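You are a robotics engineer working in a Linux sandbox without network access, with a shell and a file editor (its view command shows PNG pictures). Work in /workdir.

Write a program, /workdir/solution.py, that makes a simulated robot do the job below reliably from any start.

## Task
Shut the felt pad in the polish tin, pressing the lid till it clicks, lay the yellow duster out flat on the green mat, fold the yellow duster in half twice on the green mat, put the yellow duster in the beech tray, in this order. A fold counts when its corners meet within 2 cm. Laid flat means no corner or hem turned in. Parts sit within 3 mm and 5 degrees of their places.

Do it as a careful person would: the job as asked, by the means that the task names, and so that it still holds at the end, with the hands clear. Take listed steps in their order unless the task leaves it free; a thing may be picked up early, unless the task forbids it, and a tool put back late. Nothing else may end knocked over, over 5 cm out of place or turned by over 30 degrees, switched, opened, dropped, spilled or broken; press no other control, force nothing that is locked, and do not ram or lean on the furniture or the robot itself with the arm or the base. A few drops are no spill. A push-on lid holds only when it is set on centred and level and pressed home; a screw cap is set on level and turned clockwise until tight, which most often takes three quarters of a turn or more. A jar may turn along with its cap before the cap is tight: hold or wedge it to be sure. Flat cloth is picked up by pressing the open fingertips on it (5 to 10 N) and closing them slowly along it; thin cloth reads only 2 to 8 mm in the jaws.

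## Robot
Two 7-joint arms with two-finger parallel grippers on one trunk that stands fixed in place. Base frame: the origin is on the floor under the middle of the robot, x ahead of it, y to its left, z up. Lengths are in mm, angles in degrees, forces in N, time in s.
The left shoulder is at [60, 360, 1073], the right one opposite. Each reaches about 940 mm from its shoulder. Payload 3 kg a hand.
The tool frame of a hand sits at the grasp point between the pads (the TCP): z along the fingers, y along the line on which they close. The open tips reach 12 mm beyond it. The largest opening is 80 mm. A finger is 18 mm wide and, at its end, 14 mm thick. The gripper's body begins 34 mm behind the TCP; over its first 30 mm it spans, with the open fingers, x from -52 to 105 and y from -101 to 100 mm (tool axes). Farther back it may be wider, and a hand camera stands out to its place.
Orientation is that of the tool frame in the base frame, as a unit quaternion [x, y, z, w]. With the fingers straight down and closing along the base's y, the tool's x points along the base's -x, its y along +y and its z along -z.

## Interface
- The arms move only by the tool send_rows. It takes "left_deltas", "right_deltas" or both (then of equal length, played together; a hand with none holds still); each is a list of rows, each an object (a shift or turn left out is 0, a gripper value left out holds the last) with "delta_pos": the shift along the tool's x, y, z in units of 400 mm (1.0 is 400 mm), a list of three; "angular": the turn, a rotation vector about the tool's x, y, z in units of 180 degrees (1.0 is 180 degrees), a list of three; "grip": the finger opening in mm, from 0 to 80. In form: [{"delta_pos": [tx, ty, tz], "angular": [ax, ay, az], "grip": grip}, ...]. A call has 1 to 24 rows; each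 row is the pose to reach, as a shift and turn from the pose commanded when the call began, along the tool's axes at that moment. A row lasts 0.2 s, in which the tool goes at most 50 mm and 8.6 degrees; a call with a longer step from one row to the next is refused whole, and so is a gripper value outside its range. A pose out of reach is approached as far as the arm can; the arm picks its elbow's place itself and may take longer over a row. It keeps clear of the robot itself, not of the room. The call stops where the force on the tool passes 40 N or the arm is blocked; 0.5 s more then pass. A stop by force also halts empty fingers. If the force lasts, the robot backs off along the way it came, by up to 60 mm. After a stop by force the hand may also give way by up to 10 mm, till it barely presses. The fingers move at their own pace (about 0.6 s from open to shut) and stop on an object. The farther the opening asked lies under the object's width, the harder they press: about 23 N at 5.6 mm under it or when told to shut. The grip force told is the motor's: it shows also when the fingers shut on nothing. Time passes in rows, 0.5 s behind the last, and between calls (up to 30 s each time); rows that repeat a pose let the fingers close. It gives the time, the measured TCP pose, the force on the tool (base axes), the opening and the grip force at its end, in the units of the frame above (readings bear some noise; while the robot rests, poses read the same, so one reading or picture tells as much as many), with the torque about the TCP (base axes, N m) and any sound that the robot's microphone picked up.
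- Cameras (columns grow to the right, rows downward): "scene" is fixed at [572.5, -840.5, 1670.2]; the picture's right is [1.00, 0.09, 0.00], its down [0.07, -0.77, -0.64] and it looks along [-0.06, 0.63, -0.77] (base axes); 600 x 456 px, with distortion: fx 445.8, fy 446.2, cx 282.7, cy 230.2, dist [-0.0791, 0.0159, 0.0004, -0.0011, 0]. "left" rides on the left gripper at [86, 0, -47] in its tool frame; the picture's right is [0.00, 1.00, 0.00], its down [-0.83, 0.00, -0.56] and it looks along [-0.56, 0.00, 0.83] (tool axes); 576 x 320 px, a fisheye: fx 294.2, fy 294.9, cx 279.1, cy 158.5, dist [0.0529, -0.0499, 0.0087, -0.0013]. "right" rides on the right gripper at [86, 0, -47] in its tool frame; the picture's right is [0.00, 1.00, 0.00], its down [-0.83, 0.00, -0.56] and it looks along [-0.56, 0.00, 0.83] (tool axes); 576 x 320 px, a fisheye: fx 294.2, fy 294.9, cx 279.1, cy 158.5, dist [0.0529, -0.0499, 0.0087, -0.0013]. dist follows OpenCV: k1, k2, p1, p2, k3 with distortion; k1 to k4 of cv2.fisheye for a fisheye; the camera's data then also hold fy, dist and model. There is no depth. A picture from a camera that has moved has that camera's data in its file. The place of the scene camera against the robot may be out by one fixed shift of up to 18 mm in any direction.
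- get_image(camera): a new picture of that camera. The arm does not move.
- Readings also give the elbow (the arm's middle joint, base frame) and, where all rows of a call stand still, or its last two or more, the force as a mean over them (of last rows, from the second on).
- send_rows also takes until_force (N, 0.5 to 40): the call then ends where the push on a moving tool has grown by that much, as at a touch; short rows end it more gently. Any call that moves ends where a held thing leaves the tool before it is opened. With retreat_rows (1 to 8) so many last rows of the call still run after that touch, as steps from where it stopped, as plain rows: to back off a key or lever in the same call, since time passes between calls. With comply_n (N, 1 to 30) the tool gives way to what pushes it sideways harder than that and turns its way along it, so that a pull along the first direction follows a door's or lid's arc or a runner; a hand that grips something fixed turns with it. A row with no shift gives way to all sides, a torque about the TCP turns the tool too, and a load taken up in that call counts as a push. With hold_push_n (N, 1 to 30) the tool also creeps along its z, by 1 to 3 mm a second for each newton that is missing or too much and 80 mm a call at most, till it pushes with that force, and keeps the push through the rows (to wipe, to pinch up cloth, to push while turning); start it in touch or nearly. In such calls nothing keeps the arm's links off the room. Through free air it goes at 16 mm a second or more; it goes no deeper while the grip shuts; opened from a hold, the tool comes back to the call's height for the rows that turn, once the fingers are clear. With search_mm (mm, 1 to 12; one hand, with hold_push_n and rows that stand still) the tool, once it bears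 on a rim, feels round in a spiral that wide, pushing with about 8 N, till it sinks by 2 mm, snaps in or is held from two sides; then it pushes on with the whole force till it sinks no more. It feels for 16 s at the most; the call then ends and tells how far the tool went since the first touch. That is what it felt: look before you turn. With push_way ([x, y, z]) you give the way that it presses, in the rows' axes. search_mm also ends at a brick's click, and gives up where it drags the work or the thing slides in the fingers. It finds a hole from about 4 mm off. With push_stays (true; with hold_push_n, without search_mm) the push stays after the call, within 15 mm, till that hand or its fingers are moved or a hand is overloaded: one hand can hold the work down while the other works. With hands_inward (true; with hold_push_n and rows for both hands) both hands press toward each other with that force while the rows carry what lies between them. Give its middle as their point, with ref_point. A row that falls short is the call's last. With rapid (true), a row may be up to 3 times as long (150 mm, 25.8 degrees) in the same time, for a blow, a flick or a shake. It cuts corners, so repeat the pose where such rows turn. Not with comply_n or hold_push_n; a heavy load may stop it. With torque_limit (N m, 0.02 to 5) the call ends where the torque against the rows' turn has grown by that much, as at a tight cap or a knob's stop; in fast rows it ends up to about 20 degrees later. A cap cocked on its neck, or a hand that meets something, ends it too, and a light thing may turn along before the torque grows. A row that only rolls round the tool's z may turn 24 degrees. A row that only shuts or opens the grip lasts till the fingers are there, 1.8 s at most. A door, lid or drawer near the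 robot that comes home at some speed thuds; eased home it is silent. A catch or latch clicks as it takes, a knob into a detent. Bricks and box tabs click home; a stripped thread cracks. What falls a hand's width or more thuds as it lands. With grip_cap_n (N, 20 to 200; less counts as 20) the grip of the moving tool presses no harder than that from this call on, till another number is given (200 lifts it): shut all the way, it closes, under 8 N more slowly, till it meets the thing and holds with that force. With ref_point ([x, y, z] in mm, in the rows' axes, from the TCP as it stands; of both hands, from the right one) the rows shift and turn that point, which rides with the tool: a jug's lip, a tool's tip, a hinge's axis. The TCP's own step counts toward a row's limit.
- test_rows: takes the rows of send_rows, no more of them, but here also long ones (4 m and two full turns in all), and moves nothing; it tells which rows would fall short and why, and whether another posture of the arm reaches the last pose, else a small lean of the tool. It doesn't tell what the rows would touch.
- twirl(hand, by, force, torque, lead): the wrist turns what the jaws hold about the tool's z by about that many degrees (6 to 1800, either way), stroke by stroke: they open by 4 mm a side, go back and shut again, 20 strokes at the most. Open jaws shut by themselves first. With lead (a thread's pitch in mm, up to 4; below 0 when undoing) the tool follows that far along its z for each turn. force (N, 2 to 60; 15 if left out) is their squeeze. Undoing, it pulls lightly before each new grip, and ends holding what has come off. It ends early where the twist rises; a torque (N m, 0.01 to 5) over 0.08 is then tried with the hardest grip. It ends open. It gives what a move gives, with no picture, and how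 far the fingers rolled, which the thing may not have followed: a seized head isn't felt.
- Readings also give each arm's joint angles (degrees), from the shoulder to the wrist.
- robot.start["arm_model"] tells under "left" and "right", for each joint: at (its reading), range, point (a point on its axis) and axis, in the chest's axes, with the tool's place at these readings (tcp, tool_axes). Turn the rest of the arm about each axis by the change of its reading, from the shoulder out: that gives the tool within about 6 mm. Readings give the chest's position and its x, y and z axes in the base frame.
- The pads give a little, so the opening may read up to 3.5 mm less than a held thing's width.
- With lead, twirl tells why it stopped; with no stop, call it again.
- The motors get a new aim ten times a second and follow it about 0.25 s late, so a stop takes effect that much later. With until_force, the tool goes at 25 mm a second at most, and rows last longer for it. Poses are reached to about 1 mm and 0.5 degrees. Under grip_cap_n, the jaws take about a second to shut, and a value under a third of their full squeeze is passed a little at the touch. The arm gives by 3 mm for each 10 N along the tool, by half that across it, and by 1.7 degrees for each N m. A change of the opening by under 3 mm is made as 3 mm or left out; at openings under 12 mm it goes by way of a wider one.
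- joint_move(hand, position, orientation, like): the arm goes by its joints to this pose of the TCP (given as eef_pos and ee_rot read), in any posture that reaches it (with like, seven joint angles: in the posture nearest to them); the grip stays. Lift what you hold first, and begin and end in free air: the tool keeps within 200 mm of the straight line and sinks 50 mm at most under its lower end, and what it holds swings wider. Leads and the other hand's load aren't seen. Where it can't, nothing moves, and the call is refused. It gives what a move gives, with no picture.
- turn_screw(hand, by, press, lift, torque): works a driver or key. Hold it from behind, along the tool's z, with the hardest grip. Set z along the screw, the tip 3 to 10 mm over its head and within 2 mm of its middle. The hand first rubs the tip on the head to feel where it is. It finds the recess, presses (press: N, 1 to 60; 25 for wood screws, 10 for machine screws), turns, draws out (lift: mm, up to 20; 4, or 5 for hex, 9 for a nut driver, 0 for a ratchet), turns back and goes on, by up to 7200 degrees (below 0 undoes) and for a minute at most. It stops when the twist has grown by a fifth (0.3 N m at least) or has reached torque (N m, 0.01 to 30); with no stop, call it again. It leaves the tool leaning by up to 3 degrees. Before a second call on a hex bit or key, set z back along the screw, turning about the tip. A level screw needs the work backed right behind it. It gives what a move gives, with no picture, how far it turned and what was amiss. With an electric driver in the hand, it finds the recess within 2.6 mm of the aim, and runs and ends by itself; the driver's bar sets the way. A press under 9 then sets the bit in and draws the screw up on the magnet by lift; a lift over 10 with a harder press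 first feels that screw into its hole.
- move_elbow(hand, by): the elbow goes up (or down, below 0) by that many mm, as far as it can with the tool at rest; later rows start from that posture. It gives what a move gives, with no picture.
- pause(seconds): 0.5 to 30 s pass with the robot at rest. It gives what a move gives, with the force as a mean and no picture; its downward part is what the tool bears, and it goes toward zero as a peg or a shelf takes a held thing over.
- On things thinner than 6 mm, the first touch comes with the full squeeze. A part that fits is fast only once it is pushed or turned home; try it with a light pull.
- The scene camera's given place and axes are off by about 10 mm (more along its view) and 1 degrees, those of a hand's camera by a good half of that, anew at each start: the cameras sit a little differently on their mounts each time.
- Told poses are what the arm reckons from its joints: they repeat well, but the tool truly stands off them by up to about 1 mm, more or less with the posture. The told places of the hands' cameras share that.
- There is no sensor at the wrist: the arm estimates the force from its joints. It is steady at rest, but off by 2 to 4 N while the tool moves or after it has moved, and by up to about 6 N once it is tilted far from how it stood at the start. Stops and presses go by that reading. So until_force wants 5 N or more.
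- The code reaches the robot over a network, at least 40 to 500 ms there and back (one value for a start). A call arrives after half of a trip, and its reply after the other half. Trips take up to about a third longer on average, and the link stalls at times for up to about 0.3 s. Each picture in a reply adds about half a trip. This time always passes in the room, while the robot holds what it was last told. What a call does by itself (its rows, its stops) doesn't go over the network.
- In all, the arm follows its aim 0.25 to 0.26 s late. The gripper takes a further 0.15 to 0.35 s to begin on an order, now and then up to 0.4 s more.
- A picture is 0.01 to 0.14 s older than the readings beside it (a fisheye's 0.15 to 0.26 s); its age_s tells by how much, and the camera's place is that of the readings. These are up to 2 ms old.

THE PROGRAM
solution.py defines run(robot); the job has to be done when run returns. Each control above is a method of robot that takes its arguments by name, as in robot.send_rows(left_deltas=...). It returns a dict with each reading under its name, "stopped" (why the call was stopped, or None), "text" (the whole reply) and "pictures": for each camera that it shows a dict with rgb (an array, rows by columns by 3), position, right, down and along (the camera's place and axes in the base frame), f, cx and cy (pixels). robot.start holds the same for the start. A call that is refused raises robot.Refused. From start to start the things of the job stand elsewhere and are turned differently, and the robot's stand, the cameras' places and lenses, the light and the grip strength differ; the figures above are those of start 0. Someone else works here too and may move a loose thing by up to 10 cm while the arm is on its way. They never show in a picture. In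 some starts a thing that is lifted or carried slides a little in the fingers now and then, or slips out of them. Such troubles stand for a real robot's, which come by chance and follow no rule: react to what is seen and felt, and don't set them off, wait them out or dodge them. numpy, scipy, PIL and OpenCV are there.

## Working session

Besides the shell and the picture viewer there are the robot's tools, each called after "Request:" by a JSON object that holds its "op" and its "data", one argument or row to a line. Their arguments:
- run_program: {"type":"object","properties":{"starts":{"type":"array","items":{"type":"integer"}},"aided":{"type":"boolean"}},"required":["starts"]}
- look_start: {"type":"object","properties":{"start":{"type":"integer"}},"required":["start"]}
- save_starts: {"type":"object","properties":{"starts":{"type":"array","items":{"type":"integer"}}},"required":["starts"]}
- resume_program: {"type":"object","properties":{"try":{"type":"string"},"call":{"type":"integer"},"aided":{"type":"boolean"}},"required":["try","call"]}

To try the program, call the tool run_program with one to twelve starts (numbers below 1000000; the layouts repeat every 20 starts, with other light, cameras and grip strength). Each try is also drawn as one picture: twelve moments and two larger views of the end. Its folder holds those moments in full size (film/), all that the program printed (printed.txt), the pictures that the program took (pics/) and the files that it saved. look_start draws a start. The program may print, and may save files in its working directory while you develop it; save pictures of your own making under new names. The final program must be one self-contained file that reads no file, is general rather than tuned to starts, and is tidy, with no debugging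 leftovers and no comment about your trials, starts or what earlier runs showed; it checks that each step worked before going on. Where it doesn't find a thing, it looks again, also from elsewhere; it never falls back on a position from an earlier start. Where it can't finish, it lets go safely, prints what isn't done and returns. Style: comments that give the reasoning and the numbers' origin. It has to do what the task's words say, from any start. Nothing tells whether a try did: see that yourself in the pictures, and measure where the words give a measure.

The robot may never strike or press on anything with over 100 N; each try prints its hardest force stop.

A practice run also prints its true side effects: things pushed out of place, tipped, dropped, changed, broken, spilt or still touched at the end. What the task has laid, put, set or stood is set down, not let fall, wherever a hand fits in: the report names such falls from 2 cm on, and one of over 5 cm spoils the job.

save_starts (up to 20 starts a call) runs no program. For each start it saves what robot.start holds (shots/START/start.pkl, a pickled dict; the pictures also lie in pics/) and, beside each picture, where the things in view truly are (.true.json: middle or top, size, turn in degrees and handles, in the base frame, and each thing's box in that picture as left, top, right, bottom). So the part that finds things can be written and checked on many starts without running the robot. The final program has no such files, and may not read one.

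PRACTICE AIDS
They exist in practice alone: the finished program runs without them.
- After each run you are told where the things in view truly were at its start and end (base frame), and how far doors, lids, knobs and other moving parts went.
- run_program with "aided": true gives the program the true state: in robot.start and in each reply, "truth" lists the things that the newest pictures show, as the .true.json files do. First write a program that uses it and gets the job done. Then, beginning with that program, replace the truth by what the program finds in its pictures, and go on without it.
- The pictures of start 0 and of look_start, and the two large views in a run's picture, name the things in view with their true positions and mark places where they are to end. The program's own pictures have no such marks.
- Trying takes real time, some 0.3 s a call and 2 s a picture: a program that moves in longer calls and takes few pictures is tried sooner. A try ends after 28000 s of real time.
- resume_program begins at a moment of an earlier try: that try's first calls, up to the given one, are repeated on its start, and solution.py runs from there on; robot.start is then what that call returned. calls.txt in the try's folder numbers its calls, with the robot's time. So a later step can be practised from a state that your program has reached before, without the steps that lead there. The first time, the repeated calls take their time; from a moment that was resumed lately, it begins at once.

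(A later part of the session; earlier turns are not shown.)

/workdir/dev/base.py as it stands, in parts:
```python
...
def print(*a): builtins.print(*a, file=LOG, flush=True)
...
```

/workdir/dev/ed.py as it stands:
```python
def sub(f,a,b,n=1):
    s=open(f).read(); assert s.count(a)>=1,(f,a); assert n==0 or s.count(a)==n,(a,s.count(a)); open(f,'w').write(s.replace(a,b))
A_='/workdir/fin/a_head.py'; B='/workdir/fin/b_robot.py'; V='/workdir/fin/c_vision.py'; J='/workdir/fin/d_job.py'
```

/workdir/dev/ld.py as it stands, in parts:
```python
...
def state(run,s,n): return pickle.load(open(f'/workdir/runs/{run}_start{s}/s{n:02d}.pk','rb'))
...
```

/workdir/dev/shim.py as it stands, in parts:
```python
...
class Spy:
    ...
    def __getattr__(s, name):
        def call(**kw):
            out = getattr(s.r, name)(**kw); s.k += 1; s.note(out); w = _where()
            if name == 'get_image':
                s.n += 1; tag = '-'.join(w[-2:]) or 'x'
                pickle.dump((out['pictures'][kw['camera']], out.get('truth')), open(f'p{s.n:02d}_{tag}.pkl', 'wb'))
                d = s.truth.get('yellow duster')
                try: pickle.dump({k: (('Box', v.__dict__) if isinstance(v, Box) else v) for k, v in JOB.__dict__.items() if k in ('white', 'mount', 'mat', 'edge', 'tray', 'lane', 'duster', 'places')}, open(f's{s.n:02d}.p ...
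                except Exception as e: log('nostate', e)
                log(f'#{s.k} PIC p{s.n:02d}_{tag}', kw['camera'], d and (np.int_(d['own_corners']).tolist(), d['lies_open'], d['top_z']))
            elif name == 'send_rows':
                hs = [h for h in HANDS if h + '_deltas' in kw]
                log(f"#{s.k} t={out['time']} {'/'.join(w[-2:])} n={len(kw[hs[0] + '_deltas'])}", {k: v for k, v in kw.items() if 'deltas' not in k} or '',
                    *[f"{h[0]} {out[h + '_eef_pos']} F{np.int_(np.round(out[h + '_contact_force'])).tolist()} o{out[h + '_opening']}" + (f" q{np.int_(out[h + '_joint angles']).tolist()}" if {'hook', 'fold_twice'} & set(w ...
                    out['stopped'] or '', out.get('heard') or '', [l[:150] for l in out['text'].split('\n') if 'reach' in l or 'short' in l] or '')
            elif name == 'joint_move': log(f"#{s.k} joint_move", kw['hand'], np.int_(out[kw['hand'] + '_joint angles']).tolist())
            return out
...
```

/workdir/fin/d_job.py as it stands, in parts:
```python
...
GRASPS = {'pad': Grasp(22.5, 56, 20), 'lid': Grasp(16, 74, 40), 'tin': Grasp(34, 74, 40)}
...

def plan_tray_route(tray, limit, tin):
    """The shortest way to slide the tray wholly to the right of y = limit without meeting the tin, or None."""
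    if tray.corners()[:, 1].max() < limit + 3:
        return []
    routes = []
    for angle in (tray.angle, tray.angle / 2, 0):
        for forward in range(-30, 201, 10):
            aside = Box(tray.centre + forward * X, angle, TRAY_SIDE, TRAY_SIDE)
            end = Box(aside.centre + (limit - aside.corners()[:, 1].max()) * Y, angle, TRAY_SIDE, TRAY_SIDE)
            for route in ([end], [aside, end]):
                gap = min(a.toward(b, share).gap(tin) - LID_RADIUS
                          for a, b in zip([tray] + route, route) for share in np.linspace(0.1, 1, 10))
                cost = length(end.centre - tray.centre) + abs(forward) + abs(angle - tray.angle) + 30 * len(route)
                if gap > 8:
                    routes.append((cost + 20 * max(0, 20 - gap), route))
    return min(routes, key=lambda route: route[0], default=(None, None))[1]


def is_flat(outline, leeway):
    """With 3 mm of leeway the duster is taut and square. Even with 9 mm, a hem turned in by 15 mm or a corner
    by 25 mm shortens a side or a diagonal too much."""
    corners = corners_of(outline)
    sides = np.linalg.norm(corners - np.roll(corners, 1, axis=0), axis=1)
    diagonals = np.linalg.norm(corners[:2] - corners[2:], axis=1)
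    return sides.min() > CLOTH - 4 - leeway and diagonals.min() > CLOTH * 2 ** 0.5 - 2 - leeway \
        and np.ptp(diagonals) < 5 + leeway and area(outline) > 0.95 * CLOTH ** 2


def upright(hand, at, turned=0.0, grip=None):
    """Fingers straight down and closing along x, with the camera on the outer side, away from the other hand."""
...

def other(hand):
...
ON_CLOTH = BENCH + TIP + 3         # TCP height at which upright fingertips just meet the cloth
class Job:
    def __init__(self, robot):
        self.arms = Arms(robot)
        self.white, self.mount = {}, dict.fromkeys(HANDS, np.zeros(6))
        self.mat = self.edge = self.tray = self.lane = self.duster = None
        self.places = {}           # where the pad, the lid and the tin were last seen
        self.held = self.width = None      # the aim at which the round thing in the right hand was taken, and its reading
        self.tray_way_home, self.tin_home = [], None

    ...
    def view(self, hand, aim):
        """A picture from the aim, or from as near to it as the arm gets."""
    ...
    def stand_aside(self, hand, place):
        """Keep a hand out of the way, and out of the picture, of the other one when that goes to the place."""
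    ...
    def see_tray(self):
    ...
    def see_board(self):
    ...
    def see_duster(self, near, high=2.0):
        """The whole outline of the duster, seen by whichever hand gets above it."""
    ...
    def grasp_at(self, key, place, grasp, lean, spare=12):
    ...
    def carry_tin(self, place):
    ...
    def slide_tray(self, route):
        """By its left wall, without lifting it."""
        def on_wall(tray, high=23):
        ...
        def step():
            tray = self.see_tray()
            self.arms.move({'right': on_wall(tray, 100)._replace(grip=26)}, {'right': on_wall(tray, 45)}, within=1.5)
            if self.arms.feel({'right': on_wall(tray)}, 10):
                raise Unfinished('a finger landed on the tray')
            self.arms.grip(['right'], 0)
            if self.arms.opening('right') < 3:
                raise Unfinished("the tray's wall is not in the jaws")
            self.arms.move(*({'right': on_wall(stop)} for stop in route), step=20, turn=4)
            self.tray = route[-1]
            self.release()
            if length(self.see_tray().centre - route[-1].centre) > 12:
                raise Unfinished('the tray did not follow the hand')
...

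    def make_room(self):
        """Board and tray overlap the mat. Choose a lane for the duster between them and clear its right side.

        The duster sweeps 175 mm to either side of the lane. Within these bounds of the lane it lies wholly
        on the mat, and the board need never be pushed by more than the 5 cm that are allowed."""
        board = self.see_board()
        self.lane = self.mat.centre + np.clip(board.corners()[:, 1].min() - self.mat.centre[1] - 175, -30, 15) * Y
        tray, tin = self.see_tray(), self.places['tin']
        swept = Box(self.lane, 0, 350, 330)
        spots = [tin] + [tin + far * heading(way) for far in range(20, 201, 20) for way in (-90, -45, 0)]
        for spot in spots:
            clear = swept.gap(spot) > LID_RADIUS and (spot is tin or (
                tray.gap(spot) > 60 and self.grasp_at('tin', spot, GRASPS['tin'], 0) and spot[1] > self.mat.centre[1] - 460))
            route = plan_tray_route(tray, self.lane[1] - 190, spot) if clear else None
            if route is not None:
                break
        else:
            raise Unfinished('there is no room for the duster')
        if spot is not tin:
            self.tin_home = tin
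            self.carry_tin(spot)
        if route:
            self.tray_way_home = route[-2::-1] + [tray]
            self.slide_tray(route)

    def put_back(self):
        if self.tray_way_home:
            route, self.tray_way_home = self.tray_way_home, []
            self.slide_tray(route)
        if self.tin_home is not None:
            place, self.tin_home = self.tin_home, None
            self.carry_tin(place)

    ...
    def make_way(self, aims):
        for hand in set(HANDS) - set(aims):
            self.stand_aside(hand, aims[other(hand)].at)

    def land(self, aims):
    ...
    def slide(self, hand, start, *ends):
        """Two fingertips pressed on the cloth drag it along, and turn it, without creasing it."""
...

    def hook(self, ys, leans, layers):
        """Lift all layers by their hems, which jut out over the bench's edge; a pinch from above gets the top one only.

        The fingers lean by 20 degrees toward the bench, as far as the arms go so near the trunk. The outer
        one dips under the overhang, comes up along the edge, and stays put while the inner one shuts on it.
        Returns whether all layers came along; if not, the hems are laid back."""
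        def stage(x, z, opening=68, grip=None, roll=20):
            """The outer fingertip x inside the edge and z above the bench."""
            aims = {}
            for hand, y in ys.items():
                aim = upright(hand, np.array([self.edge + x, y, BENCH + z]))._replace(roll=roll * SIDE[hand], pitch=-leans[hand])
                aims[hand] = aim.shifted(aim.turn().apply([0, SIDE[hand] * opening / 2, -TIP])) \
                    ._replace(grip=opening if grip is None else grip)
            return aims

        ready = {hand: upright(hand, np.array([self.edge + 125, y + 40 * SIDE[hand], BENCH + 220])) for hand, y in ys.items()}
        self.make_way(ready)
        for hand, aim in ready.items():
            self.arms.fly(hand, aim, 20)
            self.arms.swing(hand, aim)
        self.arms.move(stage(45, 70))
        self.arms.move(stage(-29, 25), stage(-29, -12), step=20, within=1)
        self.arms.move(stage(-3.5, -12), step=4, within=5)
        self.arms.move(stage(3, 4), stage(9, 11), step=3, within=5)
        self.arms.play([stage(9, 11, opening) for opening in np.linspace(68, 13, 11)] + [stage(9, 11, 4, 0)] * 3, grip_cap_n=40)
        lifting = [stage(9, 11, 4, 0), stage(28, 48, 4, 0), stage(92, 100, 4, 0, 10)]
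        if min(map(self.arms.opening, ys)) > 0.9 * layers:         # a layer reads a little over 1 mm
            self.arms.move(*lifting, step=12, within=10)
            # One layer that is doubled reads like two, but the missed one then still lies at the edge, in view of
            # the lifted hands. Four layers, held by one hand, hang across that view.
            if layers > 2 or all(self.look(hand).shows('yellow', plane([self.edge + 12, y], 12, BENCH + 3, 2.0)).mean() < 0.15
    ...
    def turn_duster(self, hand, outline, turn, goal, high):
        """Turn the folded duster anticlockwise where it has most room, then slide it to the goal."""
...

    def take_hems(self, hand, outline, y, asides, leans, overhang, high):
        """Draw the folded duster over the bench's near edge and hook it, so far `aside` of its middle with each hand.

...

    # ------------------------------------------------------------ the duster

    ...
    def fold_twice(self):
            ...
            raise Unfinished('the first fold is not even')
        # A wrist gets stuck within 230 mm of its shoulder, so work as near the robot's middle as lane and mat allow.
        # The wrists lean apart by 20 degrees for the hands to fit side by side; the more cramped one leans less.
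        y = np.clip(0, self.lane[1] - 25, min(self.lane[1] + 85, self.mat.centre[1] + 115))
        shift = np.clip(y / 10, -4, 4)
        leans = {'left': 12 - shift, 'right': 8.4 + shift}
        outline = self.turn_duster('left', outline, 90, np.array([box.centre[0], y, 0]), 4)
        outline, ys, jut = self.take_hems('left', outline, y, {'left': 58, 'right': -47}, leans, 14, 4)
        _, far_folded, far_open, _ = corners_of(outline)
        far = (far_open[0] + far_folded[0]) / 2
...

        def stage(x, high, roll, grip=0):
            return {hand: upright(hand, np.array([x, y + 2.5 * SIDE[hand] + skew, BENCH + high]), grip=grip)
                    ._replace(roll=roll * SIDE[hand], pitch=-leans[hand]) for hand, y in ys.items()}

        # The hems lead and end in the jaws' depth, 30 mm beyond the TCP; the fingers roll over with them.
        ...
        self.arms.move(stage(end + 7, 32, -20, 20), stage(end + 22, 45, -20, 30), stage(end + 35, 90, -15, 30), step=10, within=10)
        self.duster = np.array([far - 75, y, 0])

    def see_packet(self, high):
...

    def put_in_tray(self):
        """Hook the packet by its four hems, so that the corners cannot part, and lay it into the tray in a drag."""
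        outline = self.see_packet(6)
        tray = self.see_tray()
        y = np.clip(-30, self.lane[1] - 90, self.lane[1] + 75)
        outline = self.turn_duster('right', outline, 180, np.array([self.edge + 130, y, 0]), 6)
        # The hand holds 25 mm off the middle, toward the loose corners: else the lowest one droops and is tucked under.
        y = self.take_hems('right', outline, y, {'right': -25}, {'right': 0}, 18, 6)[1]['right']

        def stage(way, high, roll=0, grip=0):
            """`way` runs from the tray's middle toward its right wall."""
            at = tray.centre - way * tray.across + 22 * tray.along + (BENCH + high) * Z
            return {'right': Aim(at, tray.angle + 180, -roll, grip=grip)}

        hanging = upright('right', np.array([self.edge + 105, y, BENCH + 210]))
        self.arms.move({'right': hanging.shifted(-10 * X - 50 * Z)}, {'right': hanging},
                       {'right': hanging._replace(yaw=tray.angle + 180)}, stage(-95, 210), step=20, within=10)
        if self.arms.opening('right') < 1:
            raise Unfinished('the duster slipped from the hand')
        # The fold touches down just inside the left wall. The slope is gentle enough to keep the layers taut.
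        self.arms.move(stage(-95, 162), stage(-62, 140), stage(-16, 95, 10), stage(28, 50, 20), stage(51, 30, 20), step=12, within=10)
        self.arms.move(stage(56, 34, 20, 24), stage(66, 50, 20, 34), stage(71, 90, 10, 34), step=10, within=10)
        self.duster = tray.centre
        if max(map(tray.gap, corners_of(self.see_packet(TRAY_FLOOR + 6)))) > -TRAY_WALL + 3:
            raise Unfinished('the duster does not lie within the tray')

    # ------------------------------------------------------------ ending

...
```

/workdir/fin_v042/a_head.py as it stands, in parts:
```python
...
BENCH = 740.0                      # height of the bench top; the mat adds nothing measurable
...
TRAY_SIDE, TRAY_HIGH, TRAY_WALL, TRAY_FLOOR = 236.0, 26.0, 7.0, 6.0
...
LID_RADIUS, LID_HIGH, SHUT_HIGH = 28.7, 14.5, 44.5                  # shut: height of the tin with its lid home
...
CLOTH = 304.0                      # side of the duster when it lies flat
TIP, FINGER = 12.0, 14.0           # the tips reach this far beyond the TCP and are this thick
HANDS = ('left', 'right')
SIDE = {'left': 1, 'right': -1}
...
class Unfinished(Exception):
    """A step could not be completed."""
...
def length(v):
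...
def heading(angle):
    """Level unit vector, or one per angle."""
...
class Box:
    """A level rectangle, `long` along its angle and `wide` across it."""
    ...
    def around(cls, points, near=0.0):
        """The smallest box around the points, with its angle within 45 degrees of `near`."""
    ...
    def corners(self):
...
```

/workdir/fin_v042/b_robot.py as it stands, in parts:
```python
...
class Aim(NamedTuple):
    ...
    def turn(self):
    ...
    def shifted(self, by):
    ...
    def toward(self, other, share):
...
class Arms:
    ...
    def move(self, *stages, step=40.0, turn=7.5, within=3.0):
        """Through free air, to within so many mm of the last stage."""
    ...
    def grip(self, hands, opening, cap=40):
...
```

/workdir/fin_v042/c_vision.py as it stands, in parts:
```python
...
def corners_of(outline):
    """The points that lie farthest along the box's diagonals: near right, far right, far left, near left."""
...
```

```bash
cd /workdir; python - <<'EOF'
exec(open('/workdir/dev/ed.py').read())
s=open(J).read()
a=s.index('def plan_tray_route'); b=s.index('def is_flat')
s=s[:a]+'''def tray_at(x, y, angle):
    return Box((x, y), angle, TRAY_SIDE, TRAY_SIDE)


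def right_of(tray, limit):
    """Poses of the tray that lie just to the right of y = limit."""
    return [tray_at(tray.centre[0] + forward, limit - tray_at(0, 0, angle).corners()[:, 1].max(), angle)
            for angle in (tray.angle, tray.angle / 2, 0) for forward in range(-30, 201, 10)]


def plan_tray_route(tray, ends, tin):
    """The stops of the shortest way, straight or round a corner, to slide the tray past the tin to one of the ends, or None."""
    routes = []
    for end in ends:
        for route in ([end], [tray_at(end.centre[0], tray.centre[1], end.angle), end],
                      [tray_at(tray.centre[0], end.centre[1], tray.angle), end]):
            legs = list(zip([tray] + route, route))
            gap = min(a.toward(b, share).gap(tin) - LID_RADIUS for a, b in legs for share in np.linspace(0.1, 1, 10))
            cost = sum(length(b.centre - a.centre) + abs(b.angle - a.angle) + 30 for a, b in legs)
            if gap > 8:
                routes.append((cost + 20 * max(0, 20 - gap), route))
    return min(routes, key=lambda route: route[0], default=(None, None))[1]


'''+s[b:]
a=s.index('    def make_room'); b=s.index('    def put_back')
s=s[:a]+'''    def plan_tray_moves(self, home, tin):
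        """Routes of the tray out of the lane, from there to where both hands reach into it, and home again, or None.

        That berth is 32 mm to the right of the folded duster, and behind the cameras of the hands that hook it."""
        limit, berth = self.lane[1] - 190, tray_at(self.edge + 175, self.hem_line - 230, 0)
        out = plan_tray_route(home, right_of(home, limit), tin) if home.corners()[:, 1].max() > limit + 3 else []
        if out is None:
            return None
        over, back = (plan_tray_route(start, [berth], tin) for start in (([home] + out)[-1], home))
        return over and back and (out, over, back[-2::-1] + [home])

    def make_room(self):
        """Board and tray overlap the mat. Choose a lane for the duster between them and clear its right side.

        The duster sweeps 175 mm to either side of the lane. Within these bounds of the lane it lies wholly
        on the mat, and the board need never be pushed by more than the 5 cm that are allowed."""
        board = self.see_board()
        self.lane = self.mat.centre + np.clip(board.corners()[:, 1].min() - self.mat.centre[1] - 175, -30, 15) * Y
        # A wrist gets stuck within 230 mm of its shoulder, so hems are hooked as near the robot's middle as lane and mat allow.
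        self.hem_line = np.clip(0, self.lane[1] - 25, min(self.lane[1] + 85, self.mat.centre[1] + 115))
        tray, tin = self.see_tray(), self.places['tin']
        swept = Box(self.lane, 0, 350, 330)
        for spot in [tin] + [tin + far * heading(way) for far in range(20, 201, 20) for way in (-90, -45, 0)]:
            clear = swept.gap(spot) > LID_RADIUS and (spot is tin or (
                tray.gap(spot) > 60 and self.grasp_at('tin', spot, GRASPS['tin'], 0) and spot[1] > self.mat.centre[1] - 460))
            moves = clear and self.plan_tray_moves(tray, spot)
            if moves:
                break
        else:
            raise Unfinished('there is no room for the duster')
        out, *self.tray_moves = moves
        if spot is not tin:
            self.tin_home = tin
            self.carry_tin(spot)
        if out:
            self.tray_way_home = out[-2::-1] + [tray]
            self.slide_tray(out)

'''+s[b:]
a=s.index('    def take_hems'); b=s.index('    # ------------------------------------------------------------ the duster')
s=s[:a]+'''    def take_hems(self, outline, loose, overhang, high):
        """Draw the folded duster over the bench's near edge and hook it. Its loose corners are on the side `loose`.

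        The hands hold 18 mm inside those corners, and as near the other side as leaves them room, 105 mm apart.
        Returns its outline, the hands' y, and how far it jutted out."""
        asides = {hand: SIDE[hand] * (58 if hand == loose else 47) for hand in HANDS}

        def ends(outline):
            box = Box.around(outline)
            rim = outline - box.centre
            line = (rim @ box.along)[abs(rim @ box.across - asides[loose]) < 8]
            return box, line.min(), line.max()

        _, near, far = ends(outline)
        span, slides = far - near, 0
        for _ in range(10):
            # A hem that droops looks shorter from above than it is; the far end then tells the truth.
            box, near, far = ends(outline)
            jut = self.edge - box.centre[0] - min(near, far - span)
            # Slack in the cloth swallows small slides, so each further one has more leeway.
            if abs(jut - overhang) < 2 + slides and abs(box.centre[1] - self.hem_line) < 15 and abs(box.angle) < 2 + slides / 2:
                ys = {hand: box.centre[1] + aside for hand, aside in asides.items()}
                if self.hook(ys, 2 if span > 0.75 * CLOTH else 4):
                    return outline, ys, jut
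                overhang, slides = min(overhang + 3, 22), 0
            else:
                # Pulled by its leading part, the cloth stays taut and its layers together.
                lead = np.sign(jut - overhang) * max(0, box.long / 2 - 95)
                start = upright('left', box.centre + lead * box.along + (ON_CLOTH + high - 3) * Z, box.angle, 80 if box.long > 200 else 60)
                self.duster, slides = np.array([box.centre[0] + jut - overhang, self.hem_line, 0]), slides + 1
                self.slide('left', start, upright('left', self.duster + lead * X))
            outline = self.see_duster(self.duster, high)
        raise Unfinished('all layers of the duster could not be hooked')

'''+s[b:]
a=s.index('    def put_in_tray'); b=s.index('    # ------------------------------------------------------------ ending')
s=s[:a]+'''    def put_in_tray(self):
        """Hook the packet by both ends of its four hems, so that no corner can droop, and lay it into the tray in a drag."""
        outline = self.turn_duster('right', self.see_packet(6), 180, np.array([self.edge + 130, self.hem_line, 0]), 6)
        over, self.tray_way_home = self.tray_moves
        self.slide_tray(over)
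        outline, ys, _ = self.take_hems(outline, 'right', 18, 6)
        tray, middle = self.tray, Box.around(outline).centre[1]

        def stage(x, y, high, roll=0, grip=0):
            """The middle of the hems at x and y, and so high above the bench."""
            return {hand: self.hem_aim(hand, x, y + ys[hand] - middle + 1.5 * SIDE[hand], high, roll, grip) for hand in HANDS}

        x, y, _ = tray.centre
        self.arms.move(stage(self.edge + 100, middle, 160), stage(self.edge + 130, middle, 210), stage(x + 95, y, 210), step=20, within=10)
        if min(map(self.arms.opening, HANDS)) < 1:
            raise Unfinished('the duster slipped from a hand')
        # The fold touches down just inside the far wall. The slope is gentle enough to keep the layers taut.
        self.arms.move(stage(x + 95, y, 162), stage(x + 62, y, 140), stage(x + 16, y, 95, 10),
                       stage(x - 28, y, 50, 20), stage(x - 51, y, 30, 20), step=12, within=10)
        self.arms.move(stage(x - 56, y, 34, 20, 24), stage(x - 66, y, 50, 20, 34), stage(x - 71, y, 90, 10, 34), step=10, within=10)
        self.duster = tray.centre
        if max(map(tray.gap, corners_of(self.see_packet(TRAY_FLOOR + 6)))) > -TRAY_WALL + 3:
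            raise Unfinished('the duster does not lie within the tray')

'''+s[b:]
open(J,'w').write(s)
sub(J,"""        self.mat = self.edge = self.tray = self.lane = self.duster = None
""","""        self.mat = self.edge = self.tray = self.lane = self.hem_line = self.duster = None
""")
sub(J,"self.tray_way_home, self.tin_home = [], None","self.tray_moves, self.tray_way_home, self.tin_home = [], [], None")
sub(J,"""    def hook(self, ys, leans, layers):
""",'''    def hem_aim(self, hand, x, y, high, roll, grip):
        """A hand that holds hems beside the other one; a positive roll points its fingers away from the robot.

        The wrists lean apart by 20 degrees in all for the hands to fit side by side; the more cramped one leans less."""
        lean = 10.2 + SIDE[hand] * (1.8 - np.clip(self.hem_line / 10, -4, 4))
        return upright(hand, np.array([x, y, BENCH + high]), grip=grip)._replace(roll=roll * SIDE[hand], pitch=-lean)

    def hook(self, ys, layers):
''')
sub(J,"""                aim = upright(hand, np.array([self.edge + x, y, BENCH + z]))._replace(roll=roll * SIDE[hand], pitch=-leans[hand])
                aims[hand] = aim.shifted(aim.turn().apply([0, SIDE[hand] * opening / 2, -TIP])) \\
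                    ._replace(grip=opening if grip is None else grip)
""","""                aim = self.hem_aim(hand, self.edge + x, y, z, roll, opening if grip is None else grip)
                aims[hand] = aim.shifted(aim.turn().apply([0, SIDE[hand] * opening / 2, -TIP]))
""")
sub(J,"""        self.make_way(ready)
""","")
sub(J,"""[stage(9, 11, 4, 0)] * 3, grip_cap_n=40)
""","""[stage(9, 11, 4, 0)] * 3, grip_cap_n=40)
        self.arms.grip(HANDS, 0)
""")
sub(J,"""Four layers, held by one hand, hang across that view.""","""The short packet of four layers hangs across that view.""")
sub(J,"""        # A wrist gets stuck within 230 mm of its shoulder, so work as near the robot's middle as lane and mat allow.
        # The wrists lean apart by 20 degrees for the hands to fit side by side; the more cramped one leans less.
        y = np.clip(0, self.lane[1] - 25, min(self.lane[1] + 85, self.mat.centre[1] + 115))
        shift = np.clip(y / 10, -4, 4)
        leans = {'left': 12 - shift, 'right': 8.4 + shift}
        outline = self.turn_duster('left', outline, 90, np.array([box.centre[0], y, 0]), 4)
        outline, ys, jut = self.take_hems('left', outline, y, {'left': 58, 'right': -47}, leans, 14, 4)
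""","""        outline = self.turn_duster('left', outline, 90, np.array([box.centre[0], self.hem_line, 0]), 4)
        outline, ys, jut = self.take_hems(outline, 'left', 14, 4)
""")
sub(J,"""            return {hand: upright(hand, np.array([x, y + 2.5 * SIDE[hand] + skew, BENCH + high]), grip=grip)
                    ._replace(roll=roll * SIDE[hand], pitch=-leans[hand]) for hand, y in ys.items()}
""","""            return {hand: self.hem_aim(hand, x, y + 2.5 * SIDE[hand] + skew, high, roll, grip) for hand, y in ys.items()}
""")
sub(J,"self.duster = np.array([far - 75, y, 0])","self.duster = np.array([far - 75, self.hem_line, 0])")
EOF
grep -n "make_way" fin/d_job.py
cat > dev/t21.py <<'EOF'
exec(open('/workdir/dev/ld.py').read()); exec(open('/workdir/fin/b_robot.py').read()); exec(open('/workdir/fin/d_job.py').read())
seen={}
for d in sorted(glob.glob('/workdir/runs/04[0-9]_start*'))+sorted(glob.glob('/workdir/runs/03[0-9]_start*')):
    s=int(d.split('start')[-1]); run=d.split('/')[-1][:3]
    if s%20 in seen: continue
    f=sorted(glob.glob(d+'/p*make_room-see_tray.pkl')); g=sorted(glob.glob(d+'/p*fetch_duster-see_board.pkl'))
    if not f or not g: continue
    n=int(f[0].split('/')[-1][1:3]); st=state(run,s,n); seen[s%20]=st
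for k in sorted(seen):
    st=seen[k]; j=Job.__new__(Job); B=lambda v: Box(v[1]['centre'],v[1]['angle'],v[1]['long'],v[1]['wide'])
    j.mat=B(st['mat']); j.lane=st['lane']; j.edge=st['edge']; tray=B(st['tray']); tin=st['places']['tin']
    j.hem_line=np.clip(0, j.lane[1] - 25, min(j.lane[1] + 85, j.mat.centre[1] + 115))
    t=time.time(); m=j.plan_tray_moves(tray,tin); P=lambda b:(int(b.centre[0]),int(b.centre[1]),int(b.angle))
    print(k,'edge',int(j.edge),'y',int(j.hem_line),'tin',np.int_(tin[:2]),P(tray),'gap %.0f'%(tray.gap(tin)-LID_RADIUS),m and [[P(b) for b in r] for r in m], m and 'berth gap %.0f'%(m[1][-1].gap(tin)-LID_RADIUS),'%.1fs'%(time.time()-t))
EOF
python dev/t21.py
```

```text
422:    def make_way(self, aims):
428:        self.make_way(aims)
0 edge 298 y 0 tin [ 832 -362] (439, -396, 0) gap 246 [[], [(473, -230, 0)], [(439, -396, 0)]] berth gap 213 0.0s
1 edge 248 y 0 tin [ 683 -243] (420, -323, 13) gap 127 [[(420, -338, 0)], [(423, -230, 0)], [(420, -323, 13)]] berth gap 114 0.1s
2 edge 299 y 0 tin [ 650 -238] (462, -288, 9) gap 47 [[(462, -338, 0)], [(474, -230, 0)], [(462, -288, 9)]] berth gap 29 0.1s
3 edge 298 y -44 tin [ 797 -226] (508, -420, -3) gap 156 [[(508, -437, 0)], [(473, -274, 0)], [(508, -420, -3)]] berth gap 177 0.1s
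4 edge 347 y -44 tin [ 818 -488] (564, -323, 21) gap 111 [[(564, -437, 0)], [(522, -274, 0)], [(564, -323, 21)]] berth gap 174 0.1s
5 edge 299 y 0 tin [ 671 -218] (443, -267, 1) gap 83 [[(443, -287, 0)], [(474, -230, 0)], [(443, -267, 1)]] berth gap 51 0.1s
6 edge 298 y -42 tin [ 787 -346] (518, -326, -3) gap 123 [[(518, -435, 0)], [(473, -272, 0)], [(518, -326, -3)]] berth gap 167 0.1s
7 edge 299 y 0 tin [ 642 -273] (448, -334, 7) gap 53 [[(448, -348, 0)], [(474, -230, 0)], [(448, -334, 7)]] berth gap 21 0.1s
8 edge 298 y 31 tin [ 660 -253] (473, -224, -11) gap 43 [[(473, -251, 0)], [(473, -198, 0)], [(473, -224, -11)]] berth gap 41 0.1s
9 edge 347 y -41 tin [ 826 -203] (520, -361, 17) gap 193 [[(520, -434, 0)], [(522, -271, 0)], [(520, -361, 17)]] berth gap 157 0.1s
10 edge 247 y 0 tin [ 584 -376] (405, -304, 0) gap 31 [[(405, -333, 0)], [(422, -230, 0)], [(405, -304, 0)]] berth gap 23 0.1s
11 edge 298 y 0 tin [ 725 -275] (448, -389, 0) gap 129 [[], [(473, -230, 0)], [(448, -389, 0)]] berth gap 105 0.0s
12 edge 348 y 0 tin [ 669 -341] (490, -263, -2) gap 35 None None 0.1s
13 edge 347 y 0 tin [ 579 -451] (588, -267, 0) gap 37 [[(748, -267, 0), (748, -342, 0)], [(748, -230, 0), (522, -230, 0)], [(588, -267, 0)]] berth gap 74 0.1s
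14 edge 347 y 0 tin [ 736 -304] (492, -392, 2) gap 101 [[], [(522, -230, 0)], [(492, -392, 2)]] berth gap 67 0.0s
15 edge 248 y -46 tin [ 743 -418] (454, -314, -11) gap 157 [[(454, -439, 0)], [(423, -276, 0)], [(454, -314, -11)]] berth gap 175 0.1s
16 edge 297 y 0 tin [ 649 -215] (454, -246, -9) gap 41 [[(454, -293, 0)], [(472, -230, 0)], [(454, -246, -9)]] berth gap 29 0.1s
17 edge 346 y 45 tin [811 -55] (519, -141, -18) gap 114 [[(519, -237, 0)], [(521, -184, 0)], [(519, -141, -18)]] berth gap 144 0.1s
18 edge 349 y 0 tin [ 768 -279] (537, -312, 1) gap 85 [[(537, -344, 0)], [(524, -230, 0)], [(537, -312, 1)]] berth gap 98 0.1s
19 edge 298 y 0 tin [ 763 -145] (443, -186, -3) gap 170 [[(443, -287, 0)], [(473, -230, 0)], [(443, -186, -3)]] berth gap 142 0.1s
```

```bash
cd /workdir; python - <<'EOF'
exec(open('/workdir/dev/ed.py').read())
sub(J,"""        That berth is 32 mm to the right of the folded duster, and behind the cameras of the hands that hook it.\"\"\"
        limit, berth = self.lane[1] - 190, tray_at(self.edge + 175, self.hem_line - 230, 0)
""","""        That berth is 32 mm to the right of the folded duster and, if it can be, 20 mm short of the tin. It keeps
        37 mm from the bench's edge, where the camera of a hand that hooks the duster comes down low.\"\"\"
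        x = np.clip(tin[0] - LID_RADIUS - 20 - TRAY_SIDE / 2, self.edge + 155, self.edge + 175)
        limit, berth = self.lane[1] - 190, tray_at(x, self.hem_line - 230, 0)
""")
sub(J,"""    def make_way(self, aims):
        for hand in set(HANDS) - set(aims):
            self.stand_aside(hand, aims[other(hand)].at)

""","")
sub(J,"""        self.make_way(aims)
""","""        for hand in set(HANDS) - set(aims):
            self.stand_aside(hand, aims[other(hand)].at)
""")
sub(J,"""            tray = self.see_tray()
            self.arms.move({'right': on_wall(tray, 100)""","""            tray = self.see_tray()
            self.stand_aside('left', on_wall(route[-1]).at)
            self.arms.move({'right': on_wall(tray, 100)""")
EOF
python dev/t21.py | grep -E "^(12|13|10|7) "; sh dev/mk.sh fin/a_head.py fin/b_robot.py fin/c_vision.py fin/d_job.py dev/shim.py; sed -i "s/{'hook', 'fold_twice'}/{'hook', 'fold_twice', 'put_in_tray'}/" dev/shim.py;  sh dev/mk.sh fin/a_head.py fin/b_robot.py fin/c_vision.py fin/d_job.py dev/shim.py; grep -n "make_way" solution.py
cat > dev/var.py <<'EOF'

def _dry(self):
    self.survey = None
    for edge_y in CASES:
        pass
EOF
```

```text
7 edge 299 y 0 tin [ 642 -273] (448, -334, 7) gap 53 [[(448, -348, 0)], [(474, -230, 0)], [(448, -334, 7)]] berth gap 21 0.1s
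10 edge 247 y 0 tin [ 584 -376] (405, -304, 0) gap 31 [[(405, -333, 0)], [(417, -230, 0)], [(405, -304, 0)]] berth gap 28 0.1s
12 edge 348 y 0 tin [ 669 -341] (490, -263, -2) gap 35 [[(490, -334, 0)], [(503, -230, 0)], [(490, -263, -2)]] berth gap 19 0.1s
13 edge 347 y 0 tin [ 579 -451] (588, -267, 0) gap 37 [[(748, -267, 0), (748, -342, 0)], [(748, -230, 0), (502, -230, 0)], [(588, -267, 0)]] berth gap 74 0.1s
```

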